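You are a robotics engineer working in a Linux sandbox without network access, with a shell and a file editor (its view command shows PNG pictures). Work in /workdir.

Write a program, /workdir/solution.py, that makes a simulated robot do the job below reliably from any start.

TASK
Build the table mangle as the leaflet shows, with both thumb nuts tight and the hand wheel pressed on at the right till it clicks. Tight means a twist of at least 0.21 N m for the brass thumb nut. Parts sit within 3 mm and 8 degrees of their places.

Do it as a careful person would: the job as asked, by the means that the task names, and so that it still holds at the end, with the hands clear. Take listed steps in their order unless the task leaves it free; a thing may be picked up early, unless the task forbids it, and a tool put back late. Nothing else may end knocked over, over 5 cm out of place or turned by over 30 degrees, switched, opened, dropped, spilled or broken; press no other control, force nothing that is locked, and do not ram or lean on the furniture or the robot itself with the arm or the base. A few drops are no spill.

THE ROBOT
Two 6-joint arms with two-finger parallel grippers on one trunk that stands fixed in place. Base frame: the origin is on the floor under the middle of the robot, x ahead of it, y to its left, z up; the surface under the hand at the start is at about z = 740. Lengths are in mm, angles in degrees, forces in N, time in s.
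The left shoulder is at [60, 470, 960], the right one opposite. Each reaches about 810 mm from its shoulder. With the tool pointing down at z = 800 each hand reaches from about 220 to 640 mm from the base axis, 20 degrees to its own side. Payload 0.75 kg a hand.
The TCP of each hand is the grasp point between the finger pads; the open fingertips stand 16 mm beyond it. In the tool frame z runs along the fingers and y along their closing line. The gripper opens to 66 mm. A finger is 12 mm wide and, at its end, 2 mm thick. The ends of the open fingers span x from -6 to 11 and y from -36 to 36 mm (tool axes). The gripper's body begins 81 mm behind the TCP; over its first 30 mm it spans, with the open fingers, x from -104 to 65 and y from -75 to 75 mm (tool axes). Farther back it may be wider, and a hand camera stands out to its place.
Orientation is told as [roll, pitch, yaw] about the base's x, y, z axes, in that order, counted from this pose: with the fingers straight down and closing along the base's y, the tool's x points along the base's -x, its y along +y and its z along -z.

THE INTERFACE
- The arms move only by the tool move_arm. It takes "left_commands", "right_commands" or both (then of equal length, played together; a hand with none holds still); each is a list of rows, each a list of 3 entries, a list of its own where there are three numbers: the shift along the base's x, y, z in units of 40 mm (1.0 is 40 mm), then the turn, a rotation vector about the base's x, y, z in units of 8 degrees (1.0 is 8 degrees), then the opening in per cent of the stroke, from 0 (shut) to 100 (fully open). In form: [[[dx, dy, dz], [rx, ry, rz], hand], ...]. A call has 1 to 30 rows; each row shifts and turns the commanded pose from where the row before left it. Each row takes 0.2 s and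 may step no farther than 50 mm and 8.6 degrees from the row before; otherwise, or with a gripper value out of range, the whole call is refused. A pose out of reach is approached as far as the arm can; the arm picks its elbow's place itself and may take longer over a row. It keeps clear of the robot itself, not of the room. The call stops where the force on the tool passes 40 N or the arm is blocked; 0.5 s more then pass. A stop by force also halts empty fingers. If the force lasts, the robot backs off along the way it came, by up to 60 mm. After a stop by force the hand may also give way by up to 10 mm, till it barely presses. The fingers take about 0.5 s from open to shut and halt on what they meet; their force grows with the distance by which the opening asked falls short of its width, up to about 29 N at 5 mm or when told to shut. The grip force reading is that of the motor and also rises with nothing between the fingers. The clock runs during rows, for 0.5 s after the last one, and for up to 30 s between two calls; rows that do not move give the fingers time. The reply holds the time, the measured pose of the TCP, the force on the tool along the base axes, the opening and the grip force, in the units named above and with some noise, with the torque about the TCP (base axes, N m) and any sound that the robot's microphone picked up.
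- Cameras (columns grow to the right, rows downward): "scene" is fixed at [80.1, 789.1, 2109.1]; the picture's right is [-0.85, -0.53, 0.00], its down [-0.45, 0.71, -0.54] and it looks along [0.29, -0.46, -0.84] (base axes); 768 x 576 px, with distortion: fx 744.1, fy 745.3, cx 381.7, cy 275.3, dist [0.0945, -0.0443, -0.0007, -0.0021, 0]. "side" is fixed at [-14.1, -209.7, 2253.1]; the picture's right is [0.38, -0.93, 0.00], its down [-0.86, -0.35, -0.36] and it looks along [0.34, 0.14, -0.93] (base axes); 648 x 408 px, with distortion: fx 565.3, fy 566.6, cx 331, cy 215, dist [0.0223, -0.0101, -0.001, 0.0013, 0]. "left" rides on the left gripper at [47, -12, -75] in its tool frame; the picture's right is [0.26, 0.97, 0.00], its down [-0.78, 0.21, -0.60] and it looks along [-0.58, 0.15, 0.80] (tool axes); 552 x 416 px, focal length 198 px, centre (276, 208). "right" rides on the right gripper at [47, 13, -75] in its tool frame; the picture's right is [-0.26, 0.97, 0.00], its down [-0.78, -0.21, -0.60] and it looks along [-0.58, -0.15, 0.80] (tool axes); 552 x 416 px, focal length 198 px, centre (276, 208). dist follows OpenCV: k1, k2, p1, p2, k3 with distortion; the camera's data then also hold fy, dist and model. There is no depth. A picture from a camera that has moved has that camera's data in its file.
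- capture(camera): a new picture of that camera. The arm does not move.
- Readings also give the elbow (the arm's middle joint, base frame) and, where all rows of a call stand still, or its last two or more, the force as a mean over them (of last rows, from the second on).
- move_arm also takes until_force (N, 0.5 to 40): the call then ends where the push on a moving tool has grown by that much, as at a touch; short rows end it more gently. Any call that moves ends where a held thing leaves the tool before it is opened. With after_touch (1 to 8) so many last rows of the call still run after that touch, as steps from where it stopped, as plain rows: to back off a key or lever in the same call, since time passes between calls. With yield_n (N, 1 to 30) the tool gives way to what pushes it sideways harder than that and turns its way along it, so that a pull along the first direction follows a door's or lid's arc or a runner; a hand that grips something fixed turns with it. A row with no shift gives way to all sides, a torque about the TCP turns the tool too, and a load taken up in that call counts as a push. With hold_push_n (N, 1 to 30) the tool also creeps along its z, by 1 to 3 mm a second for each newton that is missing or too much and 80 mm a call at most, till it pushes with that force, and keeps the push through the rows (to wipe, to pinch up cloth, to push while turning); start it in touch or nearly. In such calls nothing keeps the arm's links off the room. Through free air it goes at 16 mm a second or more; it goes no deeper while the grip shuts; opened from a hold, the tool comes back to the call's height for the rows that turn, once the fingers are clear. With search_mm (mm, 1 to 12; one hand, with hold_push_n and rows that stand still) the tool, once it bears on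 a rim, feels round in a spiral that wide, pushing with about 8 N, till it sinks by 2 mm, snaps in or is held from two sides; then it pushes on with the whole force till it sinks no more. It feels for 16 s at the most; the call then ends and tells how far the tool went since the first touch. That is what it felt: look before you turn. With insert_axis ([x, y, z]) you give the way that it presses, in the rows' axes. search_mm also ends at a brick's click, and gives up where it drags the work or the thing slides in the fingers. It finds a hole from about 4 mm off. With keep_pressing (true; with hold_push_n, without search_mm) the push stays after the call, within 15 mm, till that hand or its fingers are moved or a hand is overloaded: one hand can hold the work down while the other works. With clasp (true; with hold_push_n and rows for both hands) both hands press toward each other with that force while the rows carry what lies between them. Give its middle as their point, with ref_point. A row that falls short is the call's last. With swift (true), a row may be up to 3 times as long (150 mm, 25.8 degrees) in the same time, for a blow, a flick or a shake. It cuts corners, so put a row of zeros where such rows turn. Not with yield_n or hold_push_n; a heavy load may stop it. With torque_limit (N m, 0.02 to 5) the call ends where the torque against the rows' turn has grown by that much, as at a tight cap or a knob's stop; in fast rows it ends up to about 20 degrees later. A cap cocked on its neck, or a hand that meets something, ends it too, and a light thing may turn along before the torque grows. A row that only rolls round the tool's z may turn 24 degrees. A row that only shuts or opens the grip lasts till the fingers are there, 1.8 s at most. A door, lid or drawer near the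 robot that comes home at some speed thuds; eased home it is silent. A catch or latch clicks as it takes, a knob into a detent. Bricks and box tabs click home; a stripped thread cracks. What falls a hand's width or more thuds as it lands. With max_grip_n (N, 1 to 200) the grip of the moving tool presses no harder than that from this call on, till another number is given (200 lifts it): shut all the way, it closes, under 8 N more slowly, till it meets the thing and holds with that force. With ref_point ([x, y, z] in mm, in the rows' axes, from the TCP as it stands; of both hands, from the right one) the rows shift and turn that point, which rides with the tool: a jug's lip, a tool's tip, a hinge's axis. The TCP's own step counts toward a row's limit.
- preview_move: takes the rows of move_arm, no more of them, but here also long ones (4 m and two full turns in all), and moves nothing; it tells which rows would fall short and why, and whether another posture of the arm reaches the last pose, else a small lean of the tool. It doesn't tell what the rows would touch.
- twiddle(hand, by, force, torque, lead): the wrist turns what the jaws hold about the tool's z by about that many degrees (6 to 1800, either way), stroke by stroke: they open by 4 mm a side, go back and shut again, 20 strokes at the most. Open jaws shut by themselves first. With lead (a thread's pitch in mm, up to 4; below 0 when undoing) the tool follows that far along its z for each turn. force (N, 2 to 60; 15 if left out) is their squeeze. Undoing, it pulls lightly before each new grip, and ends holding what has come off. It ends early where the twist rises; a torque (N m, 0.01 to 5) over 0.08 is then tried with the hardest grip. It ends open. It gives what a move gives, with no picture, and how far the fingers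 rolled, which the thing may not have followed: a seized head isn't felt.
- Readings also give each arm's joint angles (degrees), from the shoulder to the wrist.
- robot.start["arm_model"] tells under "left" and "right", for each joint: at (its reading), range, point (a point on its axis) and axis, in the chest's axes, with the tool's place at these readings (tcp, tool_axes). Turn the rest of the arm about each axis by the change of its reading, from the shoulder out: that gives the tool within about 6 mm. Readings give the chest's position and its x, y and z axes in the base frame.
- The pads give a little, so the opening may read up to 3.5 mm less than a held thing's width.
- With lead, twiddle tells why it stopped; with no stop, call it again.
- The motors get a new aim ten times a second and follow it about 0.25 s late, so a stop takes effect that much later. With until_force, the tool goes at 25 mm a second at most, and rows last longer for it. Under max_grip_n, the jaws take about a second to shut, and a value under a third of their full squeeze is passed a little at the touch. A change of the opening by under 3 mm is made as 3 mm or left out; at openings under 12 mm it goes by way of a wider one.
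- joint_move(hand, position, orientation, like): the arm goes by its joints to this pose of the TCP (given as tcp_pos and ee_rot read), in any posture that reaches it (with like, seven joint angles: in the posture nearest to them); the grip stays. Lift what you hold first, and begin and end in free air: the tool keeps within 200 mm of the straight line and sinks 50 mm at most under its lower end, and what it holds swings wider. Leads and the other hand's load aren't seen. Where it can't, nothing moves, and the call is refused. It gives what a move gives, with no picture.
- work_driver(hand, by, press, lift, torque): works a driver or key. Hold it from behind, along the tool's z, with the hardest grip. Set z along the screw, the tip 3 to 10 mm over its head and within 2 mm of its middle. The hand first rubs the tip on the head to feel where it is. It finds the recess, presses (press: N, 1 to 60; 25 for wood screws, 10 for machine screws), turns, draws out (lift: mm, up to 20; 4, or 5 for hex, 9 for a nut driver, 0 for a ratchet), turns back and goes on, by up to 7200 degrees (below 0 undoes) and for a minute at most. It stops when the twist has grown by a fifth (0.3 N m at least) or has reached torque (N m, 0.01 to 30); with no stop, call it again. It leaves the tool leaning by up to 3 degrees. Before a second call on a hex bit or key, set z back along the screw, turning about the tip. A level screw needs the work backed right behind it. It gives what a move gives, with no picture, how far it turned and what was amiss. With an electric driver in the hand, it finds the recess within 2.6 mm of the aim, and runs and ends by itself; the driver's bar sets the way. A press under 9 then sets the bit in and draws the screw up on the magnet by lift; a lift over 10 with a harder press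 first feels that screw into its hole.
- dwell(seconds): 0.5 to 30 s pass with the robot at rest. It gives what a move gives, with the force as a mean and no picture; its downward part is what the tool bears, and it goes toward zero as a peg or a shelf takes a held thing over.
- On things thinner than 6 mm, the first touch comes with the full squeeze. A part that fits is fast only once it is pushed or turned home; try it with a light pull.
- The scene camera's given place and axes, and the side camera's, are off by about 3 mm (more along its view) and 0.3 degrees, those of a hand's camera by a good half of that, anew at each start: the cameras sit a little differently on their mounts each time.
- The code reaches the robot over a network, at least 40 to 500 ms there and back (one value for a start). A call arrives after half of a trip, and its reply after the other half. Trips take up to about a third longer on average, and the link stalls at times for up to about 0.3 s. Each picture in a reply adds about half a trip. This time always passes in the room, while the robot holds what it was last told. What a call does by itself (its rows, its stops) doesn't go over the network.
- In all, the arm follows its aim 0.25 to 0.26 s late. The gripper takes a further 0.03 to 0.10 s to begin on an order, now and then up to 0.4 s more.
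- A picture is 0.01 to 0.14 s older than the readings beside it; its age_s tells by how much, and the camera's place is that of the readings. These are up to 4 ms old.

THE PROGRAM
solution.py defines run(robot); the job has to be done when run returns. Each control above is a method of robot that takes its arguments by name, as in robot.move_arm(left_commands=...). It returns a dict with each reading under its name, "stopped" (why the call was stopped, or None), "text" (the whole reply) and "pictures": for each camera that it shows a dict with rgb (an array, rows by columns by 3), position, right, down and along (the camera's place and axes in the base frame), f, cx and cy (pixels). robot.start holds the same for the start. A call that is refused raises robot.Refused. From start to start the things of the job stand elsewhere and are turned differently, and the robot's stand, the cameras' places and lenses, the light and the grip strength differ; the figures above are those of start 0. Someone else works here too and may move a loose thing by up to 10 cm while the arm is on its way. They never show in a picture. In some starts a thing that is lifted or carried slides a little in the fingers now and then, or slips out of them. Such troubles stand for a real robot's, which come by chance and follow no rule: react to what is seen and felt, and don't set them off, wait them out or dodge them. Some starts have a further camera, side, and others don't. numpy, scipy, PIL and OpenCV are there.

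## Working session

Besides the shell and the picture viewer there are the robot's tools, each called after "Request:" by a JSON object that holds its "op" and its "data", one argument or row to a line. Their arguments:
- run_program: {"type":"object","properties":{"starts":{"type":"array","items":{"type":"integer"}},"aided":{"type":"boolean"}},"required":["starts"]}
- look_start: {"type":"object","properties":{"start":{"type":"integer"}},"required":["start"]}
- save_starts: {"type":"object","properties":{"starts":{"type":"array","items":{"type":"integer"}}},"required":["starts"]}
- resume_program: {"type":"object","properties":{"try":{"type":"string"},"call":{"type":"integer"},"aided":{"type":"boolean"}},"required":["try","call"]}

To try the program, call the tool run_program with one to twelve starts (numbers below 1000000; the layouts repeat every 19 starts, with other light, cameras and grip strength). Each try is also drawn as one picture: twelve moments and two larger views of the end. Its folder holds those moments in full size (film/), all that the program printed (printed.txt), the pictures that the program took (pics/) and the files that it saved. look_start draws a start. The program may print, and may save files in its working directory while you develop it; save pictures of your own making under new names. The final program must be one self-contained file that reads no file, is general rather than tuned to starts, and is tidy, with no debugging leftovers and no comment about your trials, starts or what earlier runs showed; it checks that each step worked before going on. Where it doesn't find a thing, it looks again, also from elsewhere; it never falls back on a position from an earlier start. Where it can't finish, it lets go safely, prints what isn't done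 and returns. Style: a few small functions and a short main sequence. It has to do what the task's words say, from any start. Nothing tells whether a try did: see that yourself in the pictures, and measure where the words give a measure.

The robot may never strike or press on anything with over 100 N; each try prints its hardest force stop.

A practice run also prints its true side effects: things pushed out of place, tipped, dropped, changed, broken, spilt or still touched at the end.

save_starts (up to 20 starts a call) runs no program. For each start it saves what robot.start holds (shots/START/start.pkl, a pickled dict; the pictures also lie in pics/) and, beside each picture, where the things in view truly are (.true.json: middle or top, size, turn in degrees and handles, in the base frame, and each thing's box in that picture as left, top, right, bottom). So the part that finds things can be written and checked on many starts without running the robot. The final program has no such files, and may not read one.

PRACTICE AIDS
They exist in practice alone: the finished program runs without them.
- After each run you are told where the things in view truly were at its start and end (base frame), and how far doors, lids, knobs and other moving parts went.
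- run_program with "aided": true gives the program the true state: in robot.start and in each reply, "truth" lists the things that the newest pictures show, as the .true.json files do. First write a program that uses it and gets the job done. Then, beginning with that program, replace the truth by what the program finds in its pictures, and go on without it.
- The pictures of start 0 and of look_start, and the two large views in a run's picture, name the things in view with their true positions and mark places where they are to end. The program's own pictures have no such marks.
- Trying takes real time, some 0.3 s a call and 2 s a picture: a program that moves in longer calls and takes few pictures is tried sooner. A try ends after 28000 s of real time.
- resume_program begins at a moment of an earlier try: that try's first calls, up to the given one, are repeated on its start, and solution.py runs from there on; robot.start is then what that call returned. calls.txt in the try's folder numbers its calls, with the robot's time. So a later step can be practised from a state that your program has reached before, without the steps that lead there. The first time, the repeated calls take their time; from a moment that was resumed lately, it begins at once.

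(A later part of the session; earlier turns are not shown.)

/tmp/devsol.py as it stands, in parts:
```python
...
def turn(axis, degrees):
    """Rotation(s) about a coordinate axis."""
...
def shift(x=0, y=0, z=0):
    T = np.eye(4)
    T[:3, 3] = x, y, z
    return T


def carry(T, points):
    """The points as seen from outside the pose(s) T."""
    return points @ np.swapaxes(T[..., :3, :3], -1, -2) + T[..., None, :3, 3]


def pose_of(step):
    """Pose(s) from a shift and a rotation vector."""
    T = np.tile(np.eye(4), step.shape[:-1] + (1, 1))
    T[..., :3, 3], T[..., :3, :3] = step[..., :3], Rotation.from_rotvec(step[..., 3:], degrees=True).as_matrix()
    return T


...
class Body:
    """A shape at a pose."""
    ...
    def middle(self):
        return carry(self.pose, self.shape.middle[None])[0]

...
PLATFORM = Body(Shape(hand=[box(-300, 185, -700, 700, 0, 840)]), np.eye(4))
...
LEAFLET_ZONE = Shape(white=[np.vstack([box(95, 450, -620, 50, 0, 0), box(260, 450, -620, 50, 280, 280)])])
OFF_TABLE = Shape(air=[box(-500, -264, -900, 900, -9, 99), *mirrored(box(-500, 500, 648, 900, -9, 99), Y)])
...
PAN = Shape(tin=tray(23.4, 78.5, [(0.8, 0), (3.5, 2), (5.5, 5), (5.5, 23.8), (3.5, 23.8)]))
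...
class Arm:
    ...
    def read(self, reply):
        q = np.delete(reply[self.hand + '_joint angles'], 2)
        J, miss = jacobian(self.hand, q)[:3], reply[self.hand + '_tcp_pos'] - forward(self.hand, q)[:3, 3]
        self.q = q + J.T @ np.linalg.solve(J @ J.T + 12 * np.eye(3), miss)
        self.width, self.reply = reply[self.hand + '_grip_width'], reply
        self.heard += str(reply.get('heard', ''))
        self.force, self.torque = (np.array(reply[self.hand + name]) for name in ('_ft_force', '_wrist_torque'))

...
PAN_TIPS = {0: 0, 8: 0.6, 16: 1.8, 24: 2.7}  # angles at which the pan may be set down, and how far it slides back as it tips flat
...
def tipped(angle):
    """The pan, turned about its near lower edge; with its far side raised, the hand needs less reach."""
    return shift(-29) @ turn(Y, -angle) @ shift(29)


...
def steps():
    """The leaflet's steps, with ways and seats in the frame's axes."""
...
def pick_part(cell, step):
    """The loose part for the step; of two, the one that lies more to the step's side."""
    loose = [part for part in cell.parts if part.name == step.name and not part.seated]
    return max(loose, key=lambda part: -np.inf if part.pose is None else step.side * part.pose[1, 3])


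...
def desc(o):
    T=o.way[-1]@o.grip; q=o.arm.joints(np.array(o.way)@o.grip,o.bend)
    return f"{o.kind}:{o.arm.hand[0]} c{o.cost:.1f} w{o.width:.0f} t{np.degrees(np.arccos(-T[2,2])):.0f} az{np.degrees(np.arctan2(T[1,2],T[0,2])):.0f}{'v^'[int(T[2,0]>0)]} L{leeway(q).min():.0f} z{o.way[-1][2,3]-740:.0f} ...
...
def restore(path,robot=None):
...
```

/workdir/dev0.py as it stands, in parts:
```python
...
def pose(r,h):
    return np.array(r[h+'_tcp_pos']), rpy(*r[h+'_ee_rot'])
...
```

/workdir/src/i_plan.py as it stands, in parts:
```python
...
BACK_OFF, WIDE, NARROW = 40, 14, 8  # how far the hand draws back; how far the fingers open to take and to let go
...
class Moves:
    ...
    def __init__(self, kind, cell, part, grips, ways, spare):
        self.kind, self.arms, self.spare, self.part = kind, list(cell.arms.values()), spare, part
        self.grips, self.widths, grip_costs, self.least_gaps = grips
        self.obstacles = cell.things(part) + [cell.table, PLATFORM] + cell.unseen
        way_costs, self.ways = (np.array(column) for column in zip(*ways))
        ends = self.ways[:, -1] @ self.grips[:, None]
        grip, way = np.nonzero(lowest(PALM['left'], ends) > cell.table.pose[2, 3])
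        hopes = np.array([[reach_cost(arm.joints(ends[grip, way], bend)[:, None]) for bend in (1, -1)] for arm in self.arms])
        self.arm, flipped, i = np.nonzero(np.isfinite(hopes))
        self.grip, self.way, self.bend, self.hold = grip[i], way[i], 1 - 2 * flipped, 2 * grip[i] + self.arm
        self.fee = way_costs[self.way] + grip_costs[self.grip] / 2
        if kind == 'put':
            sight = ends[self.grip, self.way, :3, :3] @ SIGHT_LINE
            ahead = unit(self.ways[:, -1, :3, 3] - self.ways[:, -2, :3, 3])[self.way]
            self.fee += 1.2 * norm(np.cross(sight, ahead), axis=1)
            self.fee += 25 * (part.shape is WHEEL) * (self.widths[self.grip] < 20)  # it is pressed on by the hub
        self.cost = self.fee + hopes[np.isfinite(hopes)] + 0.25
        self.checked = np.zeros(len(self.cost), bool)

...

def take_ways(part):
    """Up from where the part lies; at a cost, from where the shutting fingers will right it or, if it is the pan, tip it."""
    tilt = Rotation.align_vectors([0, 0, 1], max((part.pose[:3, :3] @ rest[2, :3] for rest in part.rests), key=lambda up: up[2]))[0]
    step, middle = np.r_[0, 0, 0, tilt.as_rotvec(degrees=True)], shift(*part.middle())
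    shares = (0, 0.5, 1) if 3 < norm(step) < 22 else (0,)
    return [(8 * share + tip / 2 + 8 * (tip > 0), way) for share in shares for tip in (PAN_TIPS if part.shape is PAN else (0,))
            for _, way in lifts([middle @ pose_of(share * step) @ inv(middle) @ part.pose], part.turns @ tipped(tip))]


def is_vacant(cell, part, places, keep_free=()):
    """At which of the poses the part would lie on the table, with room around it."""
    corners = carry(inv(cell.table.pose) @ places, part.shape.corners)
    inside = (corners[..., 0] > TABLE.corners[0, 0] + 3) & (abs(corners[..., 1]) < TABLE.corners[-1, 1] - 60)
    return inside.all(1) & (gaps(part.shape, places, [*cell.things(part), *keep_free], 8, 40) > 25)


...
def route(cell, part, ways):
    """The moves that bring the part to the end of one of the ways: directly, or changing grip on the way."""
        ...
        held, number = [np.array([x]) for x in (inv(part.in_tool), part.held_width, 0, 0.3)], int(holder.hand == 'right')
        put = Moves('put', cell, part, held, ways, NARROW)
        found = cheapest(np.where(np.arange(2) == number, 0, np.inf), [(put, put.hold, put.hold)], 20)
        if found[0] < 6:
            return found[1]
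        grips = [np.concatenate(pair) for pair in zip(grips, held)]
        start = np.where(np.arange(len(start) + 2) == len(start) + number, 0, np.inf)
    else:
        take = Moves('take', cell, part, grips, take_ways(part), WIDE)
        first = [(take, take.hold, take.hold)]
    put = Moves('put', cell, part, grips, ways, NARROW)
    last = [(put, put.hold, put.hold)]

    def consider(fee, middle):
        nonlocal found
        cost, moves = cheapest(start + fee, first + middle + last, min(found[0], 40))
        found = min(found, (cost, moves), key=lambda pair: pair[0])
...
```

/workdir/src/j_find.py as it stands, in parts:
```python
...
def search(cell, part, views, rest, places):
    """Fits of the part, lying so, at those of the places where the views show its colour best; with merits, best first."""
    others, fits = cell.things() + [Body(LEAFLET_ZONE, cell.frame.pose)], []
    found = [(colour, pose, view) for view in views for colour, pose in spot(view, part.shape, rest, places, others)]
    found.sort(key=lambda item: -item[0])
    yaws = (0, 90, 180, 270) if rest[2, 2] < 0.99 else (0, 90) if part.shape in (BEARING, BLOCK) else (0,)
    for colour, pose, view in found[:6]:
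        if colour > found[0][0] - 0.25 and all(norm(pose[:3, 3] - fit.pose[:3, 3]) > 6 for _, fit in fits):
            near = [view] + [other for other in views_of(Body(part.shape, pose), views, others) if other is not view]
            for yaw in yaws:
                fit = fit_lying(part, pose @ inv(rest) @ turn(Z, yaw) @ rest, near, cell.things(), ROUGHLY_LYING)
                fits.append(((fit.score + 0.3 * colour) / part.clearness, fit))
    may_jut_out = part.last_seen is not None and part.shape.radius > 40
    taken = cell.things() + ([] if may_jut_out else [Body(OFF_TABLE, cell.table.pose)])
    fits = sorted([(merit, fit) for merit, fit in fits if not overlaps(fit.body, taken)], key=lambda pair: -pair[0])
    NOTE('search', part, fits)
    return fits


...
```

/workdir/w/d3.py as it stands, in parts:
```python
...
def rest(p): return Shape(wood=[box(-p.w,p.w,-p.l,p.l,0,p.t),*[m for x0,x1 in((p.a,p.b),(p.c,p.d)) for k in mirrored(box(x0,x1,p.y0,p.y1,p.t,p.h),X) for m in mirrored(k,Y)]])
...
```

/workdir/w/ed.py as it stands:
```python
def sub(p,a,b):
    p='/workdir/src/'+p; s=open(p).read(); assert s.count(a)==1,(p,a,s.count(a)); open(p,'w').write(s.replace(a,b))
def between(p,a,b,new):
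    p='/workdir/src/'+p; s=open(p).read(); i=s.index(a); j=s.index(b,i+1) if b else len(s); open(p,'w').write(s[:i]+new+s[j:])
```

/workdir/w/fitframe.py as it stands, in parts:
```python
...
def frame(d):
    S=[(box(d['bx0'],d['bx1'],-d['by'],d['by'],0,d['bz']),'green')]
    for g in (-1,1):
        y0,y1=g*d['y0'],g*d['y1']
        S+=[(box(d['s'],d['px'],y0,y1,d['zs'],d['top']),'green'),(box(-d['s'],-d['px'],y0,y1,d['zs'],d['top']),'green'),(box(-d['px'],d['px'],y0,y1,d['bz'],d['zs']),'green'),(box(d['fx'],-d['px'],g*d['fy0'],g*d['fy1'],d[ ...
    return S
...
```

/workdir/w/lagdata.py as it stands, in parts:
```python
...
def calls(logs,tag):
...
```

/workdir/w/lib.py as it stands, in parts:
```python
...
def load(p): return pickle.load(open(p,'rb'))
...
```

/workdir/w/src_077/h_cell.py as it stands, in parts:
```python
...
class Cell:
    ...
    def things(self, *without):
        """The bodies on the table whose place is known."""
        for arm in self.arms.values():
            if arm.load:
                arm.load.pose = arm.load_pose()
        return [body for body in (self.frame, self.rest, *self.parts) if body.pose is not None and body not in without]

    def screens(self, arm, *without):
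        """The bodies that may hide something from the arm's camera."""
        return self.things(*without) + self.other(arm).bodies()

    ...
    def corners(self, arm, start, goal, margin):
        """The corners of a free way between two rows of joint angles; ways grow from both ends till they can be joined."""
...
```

Request:
{"op": "run_program", "data": {
  "starts": [177,176],
  "aided": true
}}

```text
start 177: the program ran to its end; ended at 486 s after 338 calls; force stops 0; side effects: none; picture: runs/080_start177/film.png
truly, at the start (base frame, mm): drip pan middle [436.0, -271.0, 752.0], turned -80.0 degrees; wooden bearing middle [406.0, 271.0, 753.0], turned -59.0 degrees; pressure block middle [461.0, 168.0, 754.0], turned -83.0 degrees; rubber buffer middle [506.0, -192.0, 752.0], turned -88.0 degrees; wooden bearing middle [389.0, 177.0, 753.0], turned -110.0 degrees; pressure block middle [381.0, 58.0, 754.0], turned -102.0 degrees; rubber buffer middle [475.0, -32.0, 752.0], turned -126.0 degrees; grey roller middle [775.0, 299.0, 768.0], turned -152.0 degrees; cream roller middle [694.0, 271.0, 768.0], turned 28.0 degrees; top bar middle [524.0, 339.0, 753.0], turned -117.0 degrees; feed board middle [372.0, 459.0, 746.0], turned -93.0 degrees; brass thumb nut middle [596.0, -118.0, 748.0], turned -79.0 degrees; brass thumb nut middle [426.0, -145.0, 748.0], turned -70.0 degrees; hand wheel middle [598.0, -295.0, 757.0], turned -108.0 degrees
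truly, at the end (base frame, mm): drip pan middle [590.0, 99.0, 764.0], turned 89.0 degrees; wooden bearing middle [406.0, 271.0, 753.0], turned -59.0 degrees; pressure block middle [461.0, 168.0, 754.0], turned -83.0 degrees; rubber buffer middle [506.0, -192.0, 752.0], turned -88.0 degrees; wooden bearing middle [389.0, 177.0, 753.0], turned -110.0 degrees; pressure block middle [381.0, 58.0, 754.0], turned -102.0 degrees; rubber buffer middle [475.0, -32.0, 752.0], turned -126.0 degrees; grey roller middle [775.0, 299.0, 768.0], turned -152.0 degrees; cream roller middle [694.0, 271.0, 768.0], turned 28.0 degrees; top bar middle [524.0, 339.0, 753.0], turned -117.0 degrees; feed board middle [372.0, 459.0, 746.0], turned -93.0 degrees; brass thumb nut middle [596.0, -118.0, 748.0], turned -79.0 degrees; brass thumb nut middle [426.0, -145.0, 748.0], turned -70.0 degrees; hand wheel middle [598.0, -295.0, 757.0], turned -108.0 degrees; roller rest middle [731.0, 291.0, 748.0], turned -62.0 degrees; mangle leaflet middle [834.0, -246.0, 873.0], turned -78.0 degrees

start 176: the program ran to its end; ended at 597 s after 451 calls; force stops 0; side effects: none; picture: runs/080_start176/film.png
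truly, at the start (base frame, mm): drip pan middle [433.0, -281.0, 752.0], turned -87.0 degrees; wooden bearing middle [531.0, 242.0, 753.0], turned -123.0 degrees; pressure block middle [485.0, 90.0, 754.0], turned -110.0 degrees; rubber buffer middle [511.0, 14.0, 752.0], turned -110.0 degrees; wooden bearing middle [469.0, 179.0, 753.0], turned -59.0 degrees; pressure block middle [433.0, -43.0, 754.0], turned -124.0 degrees; rubber buffer middle [425.0, 28.0, 752.0], turned -103.0 degrees; grey roller middle [706.0, 375.0, 768.0], turned -172.0 degrees; cream roller middle [620.0, 378.0, 768.0], turned 8.0 degrees; top bar middle [526.0, 425.0, 753.0], turned -85.0 degrees; feed board middle [420.0, 422.0, 746.0], turned -92.0 degrees; brass thumb nut middle [555.0, -201.0, 748.0], turned -106.0 degrees; brass thumb nut middle [588.0, -280.0, 748.0], turned -86.0 degrees; hand wheel middle [665.0, -178.0, 757.0], turned -66.0 degrees
truly, at the end (base frame, mm): drip pan middle [639.0, 99.0, 764.0], turned -90.0 degrees; wooden bearing middle [531.0, 242.0, 753.0], turned -123.0 degrees; pressure block middle [485.0, 90.0, 754.0], turned -110.0 degrees; rubber buffer middle [511.0, 14.0, 752.0], turned -110.0 degrees; wooden bearing middle [469.0, 179.0, 753.0], turned -59.0 degrees; pressure block middle [433.0, -43.0, 754.0], turned -124.0 degrees; rubber buffer middle [425.0, 28.0, 752.0], turned -103.0 degrees; grey roller middle [706.0, 375.0, 768.0], turned -172.0 degrees; cream roller middle [620.0, 378.0, 768.0], turned 8.0 degrees; top bar middle [526.0, 425.0, 753.0], turned -85.0 degrees; feed board middle [420.0, 422.0, 746.0], turned -92.0 degrees; brass thumb nut middle [555.0, -201.0, 748.0], turned -106.0 degrees; brass thumb nut middle [588.0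, -280.0, 748.0], turned -86.0 degrees; hand wheel middle [665.0, -178.0, 757.0], turned -66.0 degrees; roller rest middle [662.0, 384.0, 748.0], turned -82.0 degrees; mangle leaflet middle [847.0, -181.0, 873.0], turned -92.0 degrees
```

```bash
cd /workdir && for s in 177 176; do echo "=== $s"; grep -E 'BIAS|TROUBLE|TRUTH (opened)|\] down|put:|take:|\] seat|Error|line|EVENT|width' runs/080_start$s/printed.txt | sed -E 's/ sd \[.*//; s/ +/ /g; s/^\[([0-9]+) [0-9]+s\]/\1/; s/\.0,/,/g; s/ est .*//; s/drip pan //' | cut -c1-130; done
```

```text
=== 177
99 BIAS -3.5
99 take:r c0.5 w2 t0 az33v L33 z0
105 TROUBLE the was not where it had been
105 BIAS 5
113 take:r c0.5 w2 t0 az-11v L31 z0
122 width 2.2 2.0 33.2 [-1.3 -1.9 0.2 -0.2 0.3 -0.1]
134 TRUTH opened [380, -80, 752.0] 70.0 0 [740, 764.0]
135 take:l c1.2 w2 t12 az-110v L4 z0
148 width 2.2 2.0 33.1 [-1. 1.1 -0.3 0.2 0.3 0.1]
151 put:l c2.5 w2 t15 az-57v L8 z15
219 down [ 0.4 -0.1 -0.3 -0.1 -0.4 0.2]
222 TRUTH opened [593, 100, 766.0] 90.0 5 [752, 781.0]
224 seat left 0.70 261 [ 3. 0.4 1.3 -0.7 -2.1 -0.5]
229 seat left 0.65 293 [ 3.2 -0.5 3. 0.1 -5.8 0.5]
232 seat left 0.61 383 [ 2.7 0.1 1.6 -0.3 -1.4 0. ]
234 seat left 0.67 414 [ 2.6 0.1 2. 0.1 -0.8 0.2]
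234 TROUBLE the does not sit right
234 BIAS 0
234 take:l c13.1 w2 t14 az-57v L9 z15
246 width 2.2 2.0 32.4 [-1.9 0.1 -1.2 -0.1 0.5 0.1]
249 put:l c2.4 w2 t15 az-55v L10 z15
321 down [ 0.5 -1.2 1.2 -0.2 -0.3 0.2]
324 TRUTH opened [590, 99, 764.0] 89.0 0 [752, 776.0]
328 seat left 0.68 314 [-0.1 -0.6 -0. -0.4 -1.4 -1. ]
331 seat left 0.68 376 [ 0.9 -1.1 -0.5 -1. -1.9 -1.3]
333 seat left 0.73 406 [ 0.4 -1.3 -0.6 -0.3 -1.1 -0.9]
338 seat left 0.69 322 [-0.7 -0.6 -1.8 -1.2 2.2 -1.3]
338 TROUBLE the does not sit right
=== 176
85 BIAS -3.5
85 take:r c1.0 w2 t54 az94v L29 z0
100 width 2.1 2.0 32.8 [-0. 0.1 -0.3 0.1 0.1 -0. ]
122 width 2.1 2.0 33.2 [-0.8 0.7 0.2 0.2 0.1 -0. ]
136 put:l c3.0 w2 t17 az-20^ L4 z19
199 down [ 0.6 -0.5 -1.1 -0.2 -0.4 0.2]
202 TRUTH opened [639, 99, 764.0] -90.0 0 [752, 776.0]
204 seat left 0.62 184 [-1.1 0.3 -0.9 -0.1 -0.9 -0.6]
208 seat left 0.68 369 [-0.6 -0.2 -1.6 -1.5 0.9 -1.1]
210 seat left 0.64 331 [-0.4 -0.3 -1.4 -0.1 -1.1 -0.2]
214 seat left 0.58 297 [-0.5 -0. 0.3 0.6 -1.3 -0.1]
214 TROUBLE the does not sit right
214 BIAS 5
214 take:l c17.1 w2 t24 az-49v L6 z19
227 width 2.1 2.0 32.8 [-1.1 -0.8 -1.8 -0.1 0.1 -0. ]
232 put:l c3.4 w2 t24 az-47v L5 z19
300 down [-0.2 -0.6 0.7 -0.2 -0.3 0. ]
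303 TRUTH opened [640, 100, 764.0] -90.0 0 [752, 776.0]
305 seat left 0.68 247 [ 0.1 -0.8 -0.3 -0.3 0.3 -0.1]
311 seat left 0.60 353 [ 1.1 -0.1 -0.9 0.2 0.1 -0. ]
316 seat left 0.62 377 [-0.1 -0.8 -0.9 0.2 1.1 0. ]
318 seat left 0.65 390 [ 0.1 -0.9 -1.2 -0. 0.7 -0.1]
318 TROUBLE the does not sit right
318 BIAS 0
318 take:l c17.1 w2 t24 az-49v L6 z19
332 width 2.1 2.0 33.0 [-1.3 -0.2 -1.4 0.1 0.4 -0.1]
335 put:l c3.4 w2 t24 az-48v L7 z19
414 down [ 2.3 -0.6 -0.4 -0.2 -0.7 0.1]
437 down [ 0.5 -0.2 -0.8 -0.1 -0.1 0.2]
440 TRUTH opened [639, 99, 764.0] -90.0 0 [752, 776.0]
442 seat left 0.66 234 [-1.8 -0.5 0.3 0.6 0.8 0.8]
445 seat left 0.58 305 [-0.4 -0.6 -0.9 -0.2 0.3 -0. ]
448 seat left 0.70 316 [-1.4 -0.7 -1.8 -0.8 0.9 0. ]
451 seat left 0.61 346 [-0.2 -0.1 -1.8 0.9 -1.4 0.4]
451 TROUBLE the does not sit right
```

```bash
cd /workdir && python - <<'EOF'
import json,glob
seen={}
for f in glob.glob('shots/*/pics/*.true.json'):
    s=int(f.split('/')[1])
    for t in json.load(open(f))['things']:
        if 'leaflet' in t['name']: seen[s%19]=(t['centre'],t['size'],t['yaw'],t['tilt'])
for k in sorted(seen): print(k,seen[k])
EOF
ls runs/077_start172/pics | wc -l; grep -n 'left the tool' runs/077_start172/calls.txt | cut -c1-200; tail -3 runs/077_start172/calls.txt | cut -c1-200; sed -n 196,249p src/h_cell.py
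```

```text
312
671 1076.9 s move_arm
672 1078.4 s joint_move
673 1079.9 s joint_move
        places = np.array(list(itertools.product(range(450, 760, 10), range(-150, 300, 10), [740])))
        points = FRAME.skin(25)
        ring = carry(shift(-10), box(-90, 90, -155, 155, 0, 0))
        ring = np.vstack([np.linspace(ring[a], ring[b], 12) for a, b in ((0, 2), (2, 6), (6, 4), (4, 0))])
        green = sum(sign * sample(view.share('green'), view.pixels(places[:, None] + cloud)).mean(1)
                    for view in views for sign, cloud in ((1, points), (-1, ring)))
        self.frame.pose = self.table.pose = shift(*places[green.argmax()])
        return green.max() / len(views)

    def survey_frame(self, arm):
        """Looks at the frame in postures that differ as much as they can; from afar till the arm's errors are known."""
        points, been = carry(self.frame.pose, FRAME.skin(25)), [arm.q]

        def sameness(q):
            spread = norm((q[:, None] - np.array(been)) * [2, 1.5, 1, 0.8, 1, 0.5], axis=2)
            return -np.minimum(spread.min(1), 110) / 150 + spread[:, -1] / 800

        for _ in range(16):
            known = sum(view.hand == arm.hand for view, _, _ in self.sightings)
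            if known > 8:
                return
            margin = max(35, 80 - 13 * known)
            self.sight_frame(self.go_look(arm, points, (130 + 1.5 * margin, 270 + margin), sameness, margin, [self.frame]))
            been.append(arm.q)
        raise Trouble(f'the {arm.hand} camera does not show the frame clearly')

    def overview(self, arm, y):
        """A picture of the table around y, from high above its near edge."""
        points = np.array(list(itertools.product(range(380, 760, 60), range(y - 150, y + 151, 50), [760])))

        def slant(q):
            eye = (arm.tool(q) @ arm.camera_in_tool())[:, :3, 3]
            return norm(eye[:, :2] - [420, y], axis=1) / 600 + norm(q - arm.q, axis=1) / 1200
        return self.go_look(arm, points, (370, 450), slant, flattest=50)

    def find_frame(self):
        """Finds the frame and learns from it how far the arms' readings are off."""
        self.table.pose = shift(590, 0, 740)
        self.unseen = [Body(Shape(any=[box(330, 900, -600, 700, 700, 950), box(720, 999, -600, 700, 700, 1050)]), np.eye(4))]
        left, right = self.arms.values()
        self.park(right)
        views = []
        for y in (100, 0, 200, 300):
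            views.append(self.overview(left, y))
            self.spot_frame(views)
            self.sight_frame(views[-1])
            if self.sightings:
                break
        else:
            raise Trouble('the frame was not found')
        self.unseen = [Body(shape, self.frame.pose) for shape in (Shape(any=[box(-260, 300, -600, 600, 0, 50)]), LEAFLET_ZONE)]
        self.survey_frame(left)
        self.park(left)
        self.survey_frame(right)
```

```bash
cd /workdir && cat > /tmp/e.py <<'EOF'
exec(open('/workdir/w/ed.py').read())
sub('i_plan.py','''        self.obstacles = cell.things(part) + [cell.table, PLATFORM] + cell.unseen
''','''        self.obstacles = cell.things(part) + [cell.table, PLATFORM, cell.leaflet(part)]
''')
sub('h_cell.py','''    def screens(self, arm, *without):''','''    def leaflet(self, part):
        """The space in which the leaflet may stand; it does so behind a part that has strayed there."""
        reach = carry(inv(self.frame.pose) @ part.pose, part.shape.points)[:, 0].max() + 25
        return Body(LEAFLET_ZONE, self.frame.pose @ shift(max(reach - LEAFLET_ZONE.corners[0, 0], 0) * (part.last_seen is not None)))

    def screens(self, arm, *without):''')
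sub('j_find.py','''    others, fits = cell.things() + [Body(LEAFLET_ZONE, cell.frame.pose)], []
''','''    strayed, fits = part.last_seen is not None, []
    others = cell.things() + [Body(LEAFLET_ZONE, cell.frame.pose @ shift(90 * strayed))]
''')
sub('j_find.py','''    may_jut_out = part.last_seen is not None and part.shape.radius > 40
    taken = cell.things() + ([] if may_jut_out else [Body(OFF_TABLE, cell.table.pose)])
''','''    may_jut_out = strayed and part.shape.radius > 40
    taken = cell.things() + ([] if may_jut_out else [Body(OFF_TABLE, cell.table.pose)])
''')
EOF
python /tmp/e.py; ls -d runs/*start{115,134,153,77,39}/snap_8.pkl 2>/dev/null; cat > /tmp/t.py <<'EOF'
exec(open('/workdir/w/S.py').read())
import glob
f=sorted(glob.glob('/workdir/runs/*start134/snap_8.pkl'))[-1]
c,k=restore(f); print(c.frame.pose[:3,3])
st=steps()[8]; p=pick_part(c,st); ways=[(cost,c.frame.pose@np.array(w)) for cost,w in st.ways]
for x,y in ((689,-156),(730,-200),(760,-300),(700,0),(720,60)):
  for yaw in (-143,-98,-53,-8):
    p.pose=shift(x,y,c.table.pose[2,3])@turn(Z,yaw)@p.rests[1]; p.last_seen=p.middle()
    t=time.time()
    try: print(x,y,yaw,[desc(x) for x in route(c,p,ways)],end='')
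    except Trouble as e: print(x,y,yaw,e,end='')
    print(round(time.time()-t))
EOF
python /tmp/t.py
```

```text
runs/047_start39/snap_8.pkl
runs/061_start115/snap_8.pkl
runs/063_start134/snap_8.pkl
runs/066_start153/snap_8.pkl
[590.6 147.1 739.8]
689 -156 -143 ['take:r c2.0 w22 t42 az37^ L5 z11', 'lay:r c0.9 w22 t48 az90v L23 z-0', 'lay:l c1.0 w22 t30 az-90^ L21 z-0', 'put:l c1.3 w22 t30 az-0^ L19 z141']8
689 -156 -98 no way to bring the buffer to its place11
689 -156 -53 ['take:r c3.5 w24 t44 az37^ L5 z11', 'lay:r c2.8 w24 t6 az-10v L18 z11', 'lay:l c1.4 w22 t54 az-100v L20 z11', 'put:l c1.4 w22 t36 az-0^ L26 z141']10
689 -156 -8 ['take:r c3.6 w22 t48 az-4v L0 z11', 'lay:r c1.0 w22 t42 az95^ L23 z-0', 'lay:l c0.9 w22 t30 az-90^ L22 z-0', 'put:l c1.3 w22 t30 az-0^ L19 z141']5
730 -200 -143 ['take:r c2.6 w22 t48 az37v L2 z11', 'lay:r c1.0 w22 t42 az90^ L20 z-0', 'lay:l c0.9 w22 t30 az-90^ L23 z-0', 'put:l c1.3 w22 t30 az-0^ L19 z141']6
730 -200 -98 no way to bring the buffer to its place7
730 -200 -53 ['take:r c4.2 w24 t50 az37v L1 z11', 'lay:r c2.7 w24 t0 az-22^ L22 z11', 'lay:l c1.4 w22 t54 az-80v L16 z11', 'put:l c1.4 w22 t36 az-0^ L26 z141']8
730 -200 -8 no way to bring the buffer to its place9
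760 -300 -143 ['take:r c2.9 w22 t54 az37v L0 z11', 'lay:r c1.1 w22 t36 az90^ L18 z-0', 'lay:l c0.9 w22 t30 az-120^ L27 z-0', 'put:l c1.3 w22 t30 az-0^ L19 z141']7
760 -300 -98 ['take:r c4.5 w24 t56 az-8v L-0 z11', 'lay:r c2.8 w24 t6 az-10v L22 z11', 'lay:l c1.4 w22 t54 az-100v L17 z11', 'put:l c1.4 w22 t36 az-0^ L26 z141']7
760 -300 -53 ['take:r c5.7 w24 t56 az37v L-1 z11', 'lay:r c2.8 w24 t6 az10v L23 z11', 'lay:l c1.4 w22 t54 az-80v L16 z11', 'put:l c1.4 w22 t36 az-0^ L26 z141']9
760 -300 -8 ['take:r c2.7 w22 t54 az-8v L1 z11', 'lay:r c1.1 w22 t36 az90^ L18 z-0', 'lay:l c0.9 w22 t30 az-120^ L27 z-0', 'put:l c1.3 w22 t30 az-0^ L19 z141']7
700 0 -143 no way to bring the buffer to its place6
700 0 -98 no way to bring the buffer to its place6
700 0 -53 no way to bring the buffer to its place6
700 0 -8 no way to bring the buffer to its place6
720 60 -143 no way to bring the buffer to its place6
720 60 -98 no way to bring the buffer to its place6
720 60 -53 no way to bring the buffer to its place5
720 60 -8 no way to bring the buffer to its place5
```

```bash
cd /workdir && cat > /tmp/e.py <<'EOF'
exec(open('/workdir/w/ed.py').read())
between('i_plan.py','def take_ways(part):','def is_vacant(','''def take_ways(cell, part):
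    """Up from where the part lies or, at a cost, from where the shutting fingers will bring it: level, tipped or swivelled."""
    tilt = Rotation.align_vectors([0, 0, 1], max((part.pose[:3, :3] @ rest[2, :3] for rest in part.rests), key=lambda up: up[2]))[0]
    step, middle = np.r_[0, 0, 0, tilt.as_rotvec(degrees=True)], shift(*part.middle())
    turns = [(8 * share, pose_of(share * step)) for share in ((0, 0.5, 1) if 3 < norm(step) < 22 else (0,))]
    if part.last_seen is not None and part.shape.radius < 40:
        turns.append((16, turn(Z, cell.random.choice([-25, -15, 15, 25]))))
    poses = [(cost, middle @ T @ inv(middle) @ part.pose @ part.turns) for cost, T in turns]
    if part.shape is PAN:
        poses += [(8 + angle / 2, part.pose @ part.turns @ tipped(angle)) for angle in PAN_TIPS if angle]
    return [(cost, [shift(z=30) @ pose, pose]) for cost, alike in poses for pose in alike]


''')
sub('i_plan.py','take_ways(part), WIDE','take_ways(cell, part), WIDE')
EOF
python /tmp/e.py; grep -n 'take_ways' src/*.py; sed -n 1,3p runs/077_start179/calls.txt; awk '{print $1,$2,$4}' runs/077_start179/calls.txt | sed -n 640,800p | tr '\n' ';' | sed 's/move_arm/m/g; s/joint_move/j/g; s/capture/C/g' | cut -c1-2500; ls runs/077_start179/pics | sed -n 1,4p; cat w/pics.py
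```

```text
src/i_plan.py:139:def take_ways(cell, part):
src/i_plan.py:185:        take = Moves('take', cell, part, grips, take_ways(cell, part), WIDE)
1 5.1 s joint_move
2 6.4 s joint_move
3 7.7 s joint_move
640 768.3 j;641 768.3 C;642 769.9 j;643 770.0 C;644 780.5 m;645 781.6 j;646 783.0 j;647 784.4 j;648 785.5 j;649 786.8 j;650 787.7 j;651 788.5 m;652 788.5 C;653 790.3 m;654 790.4 C;655 791.2 m;656 792.4 m;657 792.4 C;658 793.8 m;659 793.9 C;660 795.6 m;661 796.8 j;662 798.3 j;663 799.4 j;664 801.0 j;665 802.4 j;666 803.6 j;667 804.3 m;668 804.4 C;669 805.8 m;670 808.0 m;671 809.0 m;672 810.7 j;673 811.8 m;674 813.3 m;675 814.3 m;676 815.3 j;677 816.5 m;678 817.8 m;679 818.6 m;680 819.5 m;681 820.4 j;682 821.9 m;683 823.0 j;684 823.7 m;685 824.6 j;686 825.4 m;687 825.5 C;688 827.0 dwell;689 827.1 C;690 828.3 m;691 829.2 m;692 829.3 C;693 830.4 m;694 831.2 m;695 832.0 m;696 832.7 m;697 834.3 m;698 835.1 m;699 835.8 m;700 836.6 m;701 837.8 m;702 838.7 m;703 839.6 m;704 840.3 m;705 841.1 m;706 841.9 m;707 842.6 m;708 843.5 m;709 844.2 m;710 844.3 C;711 845.6 m;712 846.8 m;713 848.5 m;714 848.5 C;715 853.4 m;716 854.5 j;717 855.7 j;718 857.0 m;719 858.8 j;720 860.4 j;721 861.5 j;722 862.8 j;723 863.6 m;724 863.6 C;725 864.6 m;726 866.1 m;727 866.2 C;728 867.0 m;729 868.2 m;730 868.2 C;731 869.6 m;732 869.7 C;733 871.2 j;734 872.6 j;735 873.7 j;736 875.1 j;737 876.1 j;738 876.1 C;739 878.0 m;740 878.1 C;741 879.4 m;742 880.3 m;743 881.1 m;744 881.9 m;745 882.6 m;746 883.4 m;747 884.1 m;748 884.9 m;749 885.9 m;750 886.6 m;751 887.4 m;752 888.1 m;753 888.9 m;754 889.7 m;755 890.5 m;756 891.3 m;757 892.0 m;758 892.8 m;759 893.7 m;760 894.5 m;761 894.5 C;762 896.0 m;763 896.8 m;764 897.6 m;765 898.3 m;766 899.4 m;767 900.1 m;768 900.9 m;769 901.7 m;770 902.6 m;771 903.4 m;772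 904.3 m;773 905.1 m;774 905.8 m;775 906.6 m;776 907.5 m;777 908.3 m;778 909.0 m;779 909.8 m;780 909.9 C;781 911.2 m;782 912.2 m;783 913.9 m;784 914.0 C;785 918.2 m;786 919.3 j;787 920.8 j;788 921.9 j;789 923.7 j;790 925.4 j;791 926.1 m;792 927.7 m;793 932.9 m;794 938.1 m;795 943.2 m;796 948.6 m;797 954.6 m;798 959.9 m;799 966.3 m;800 971.9 m;
000_left.json
000_left.png
000_right.json
000_right.png
"pics.py RUN n n n ... : raw hand pictures of these calls into /tmp/a.jpg"
import glob,sys,pickle,cv2,numpy as np
L=[e for e in [e for f in sorted(glob.glob(f'/workdir/runs/{sys.argv[1]}/log*.pkl')) for e in pickle.load(open(f,'rb'))] if 'refused' not in e[2]]
ims=[cv2.imdecode(list(L[int(n)][2]['pictures'].values())[0]['rgb'],1)[...,::-1].copy() for n in sys.argv[2:]]
for m,n in zip(ims,sys.argv[2:]): cv2.putText(m,n,(5,20),0,0.7,(0,255,255),2)
ims+=[ims[0]*0]*(len(ims)%2)
cv2.imwrite('/tmp/a.jpg',np.vstack([np.hstack(ims[i:i+2]) for i in range(0,len(ims),2)]))
```

View /workdir/runs/077_start179/film.png

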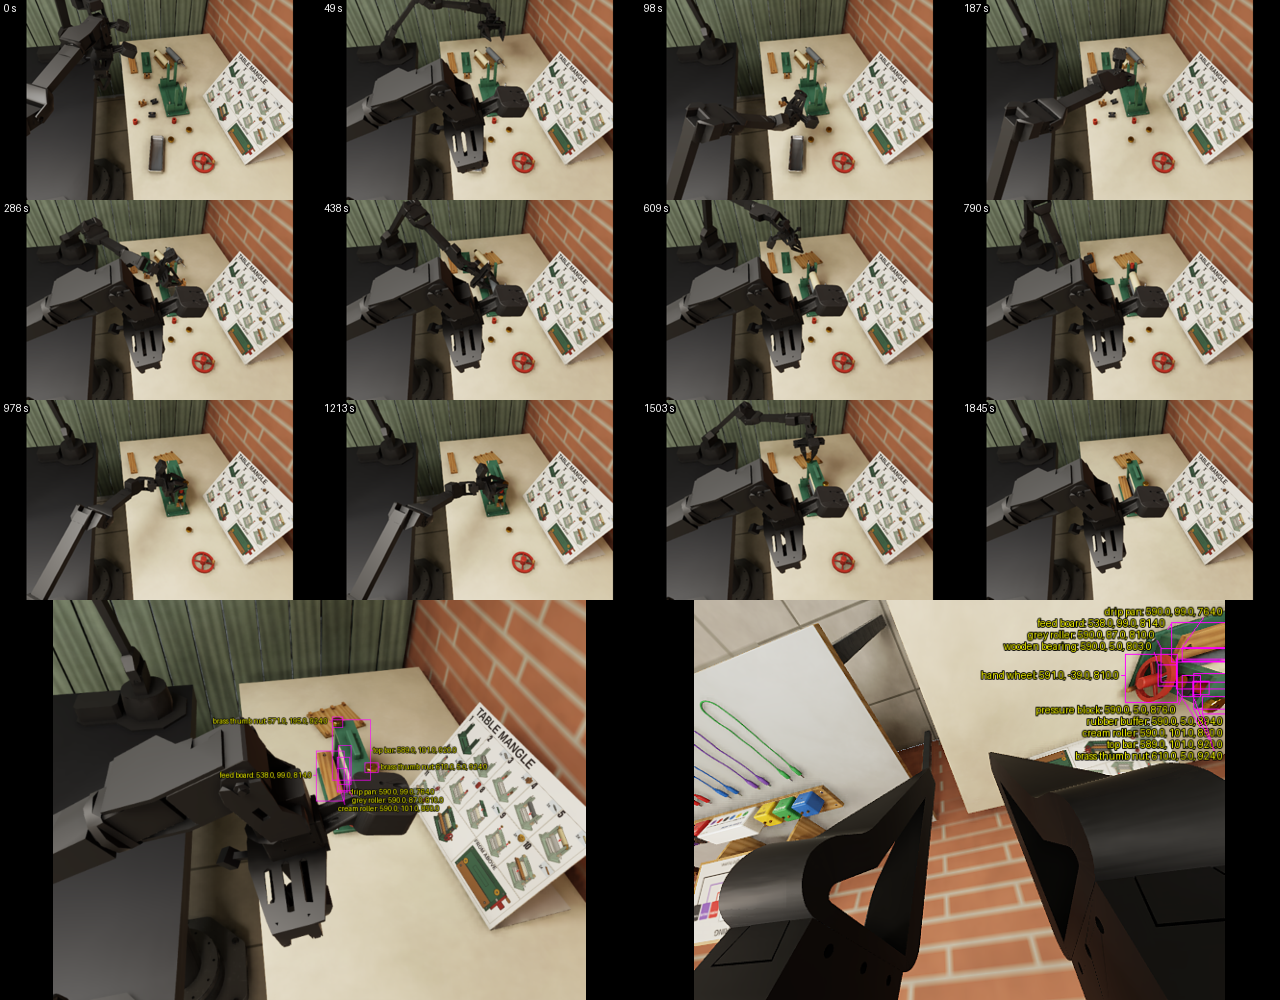

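```bash
cd /workdir && cat runs/077_start179/pics/300_*.json | head -c 700; echo; ls runs/077_start179/pics | tail -3; cat > w/tp.py <<'EOF'
"tp.py RUN t0 t1 [cols]: the pictures that the program took in that time, into /tmp/a.jpg"
import glob,sys,json,cv2,numpy as np
run,t0,t1=sys.argv[1],float(sys.argv[2]),float(sys.argv[3]); cols=int(sys.argv[4]) if len(sys.argv)>4 else 4
caps=[l.split() for l in open(f'/workdir/runs/{run}/calls.txt') if 'capture' in l]
files=sorted([f for f in glob.glob(f'/workdir/runs/{run}/pics/*.png') if not f.split('/')[-1].startswith('000')],key=lambda f:int(f.split('/')[-1].split('_')[0]))
print(len(caps),len(files))
ims=[]
for c,f in zip(caps,files):
    if t0<=float(c[1])<=t1:
        m=cv2.resize(cv2.imread(f),(414,312)); cv2.putText(m,f'{c[0]} {c[1]}s {f.split("/")[-1]}',(5,20),0,0.6,(0,255,255),2); ims.append(m)
ims+=[ims[0]*0]*(-len(ims)%cols)
cv2.imwrite('/tmp/a.jpg',np.vstack([np.hstack(ims[i:i+cols]) for i in range(0,len(ims),cols)]))
EOF
python w/tp.py 077_start179 700 845
```

```text
994_left.png
998_left.json
998_left.png
174 174cat: 'runs/077_start179/pics/300_*.json': No such file or directory
```

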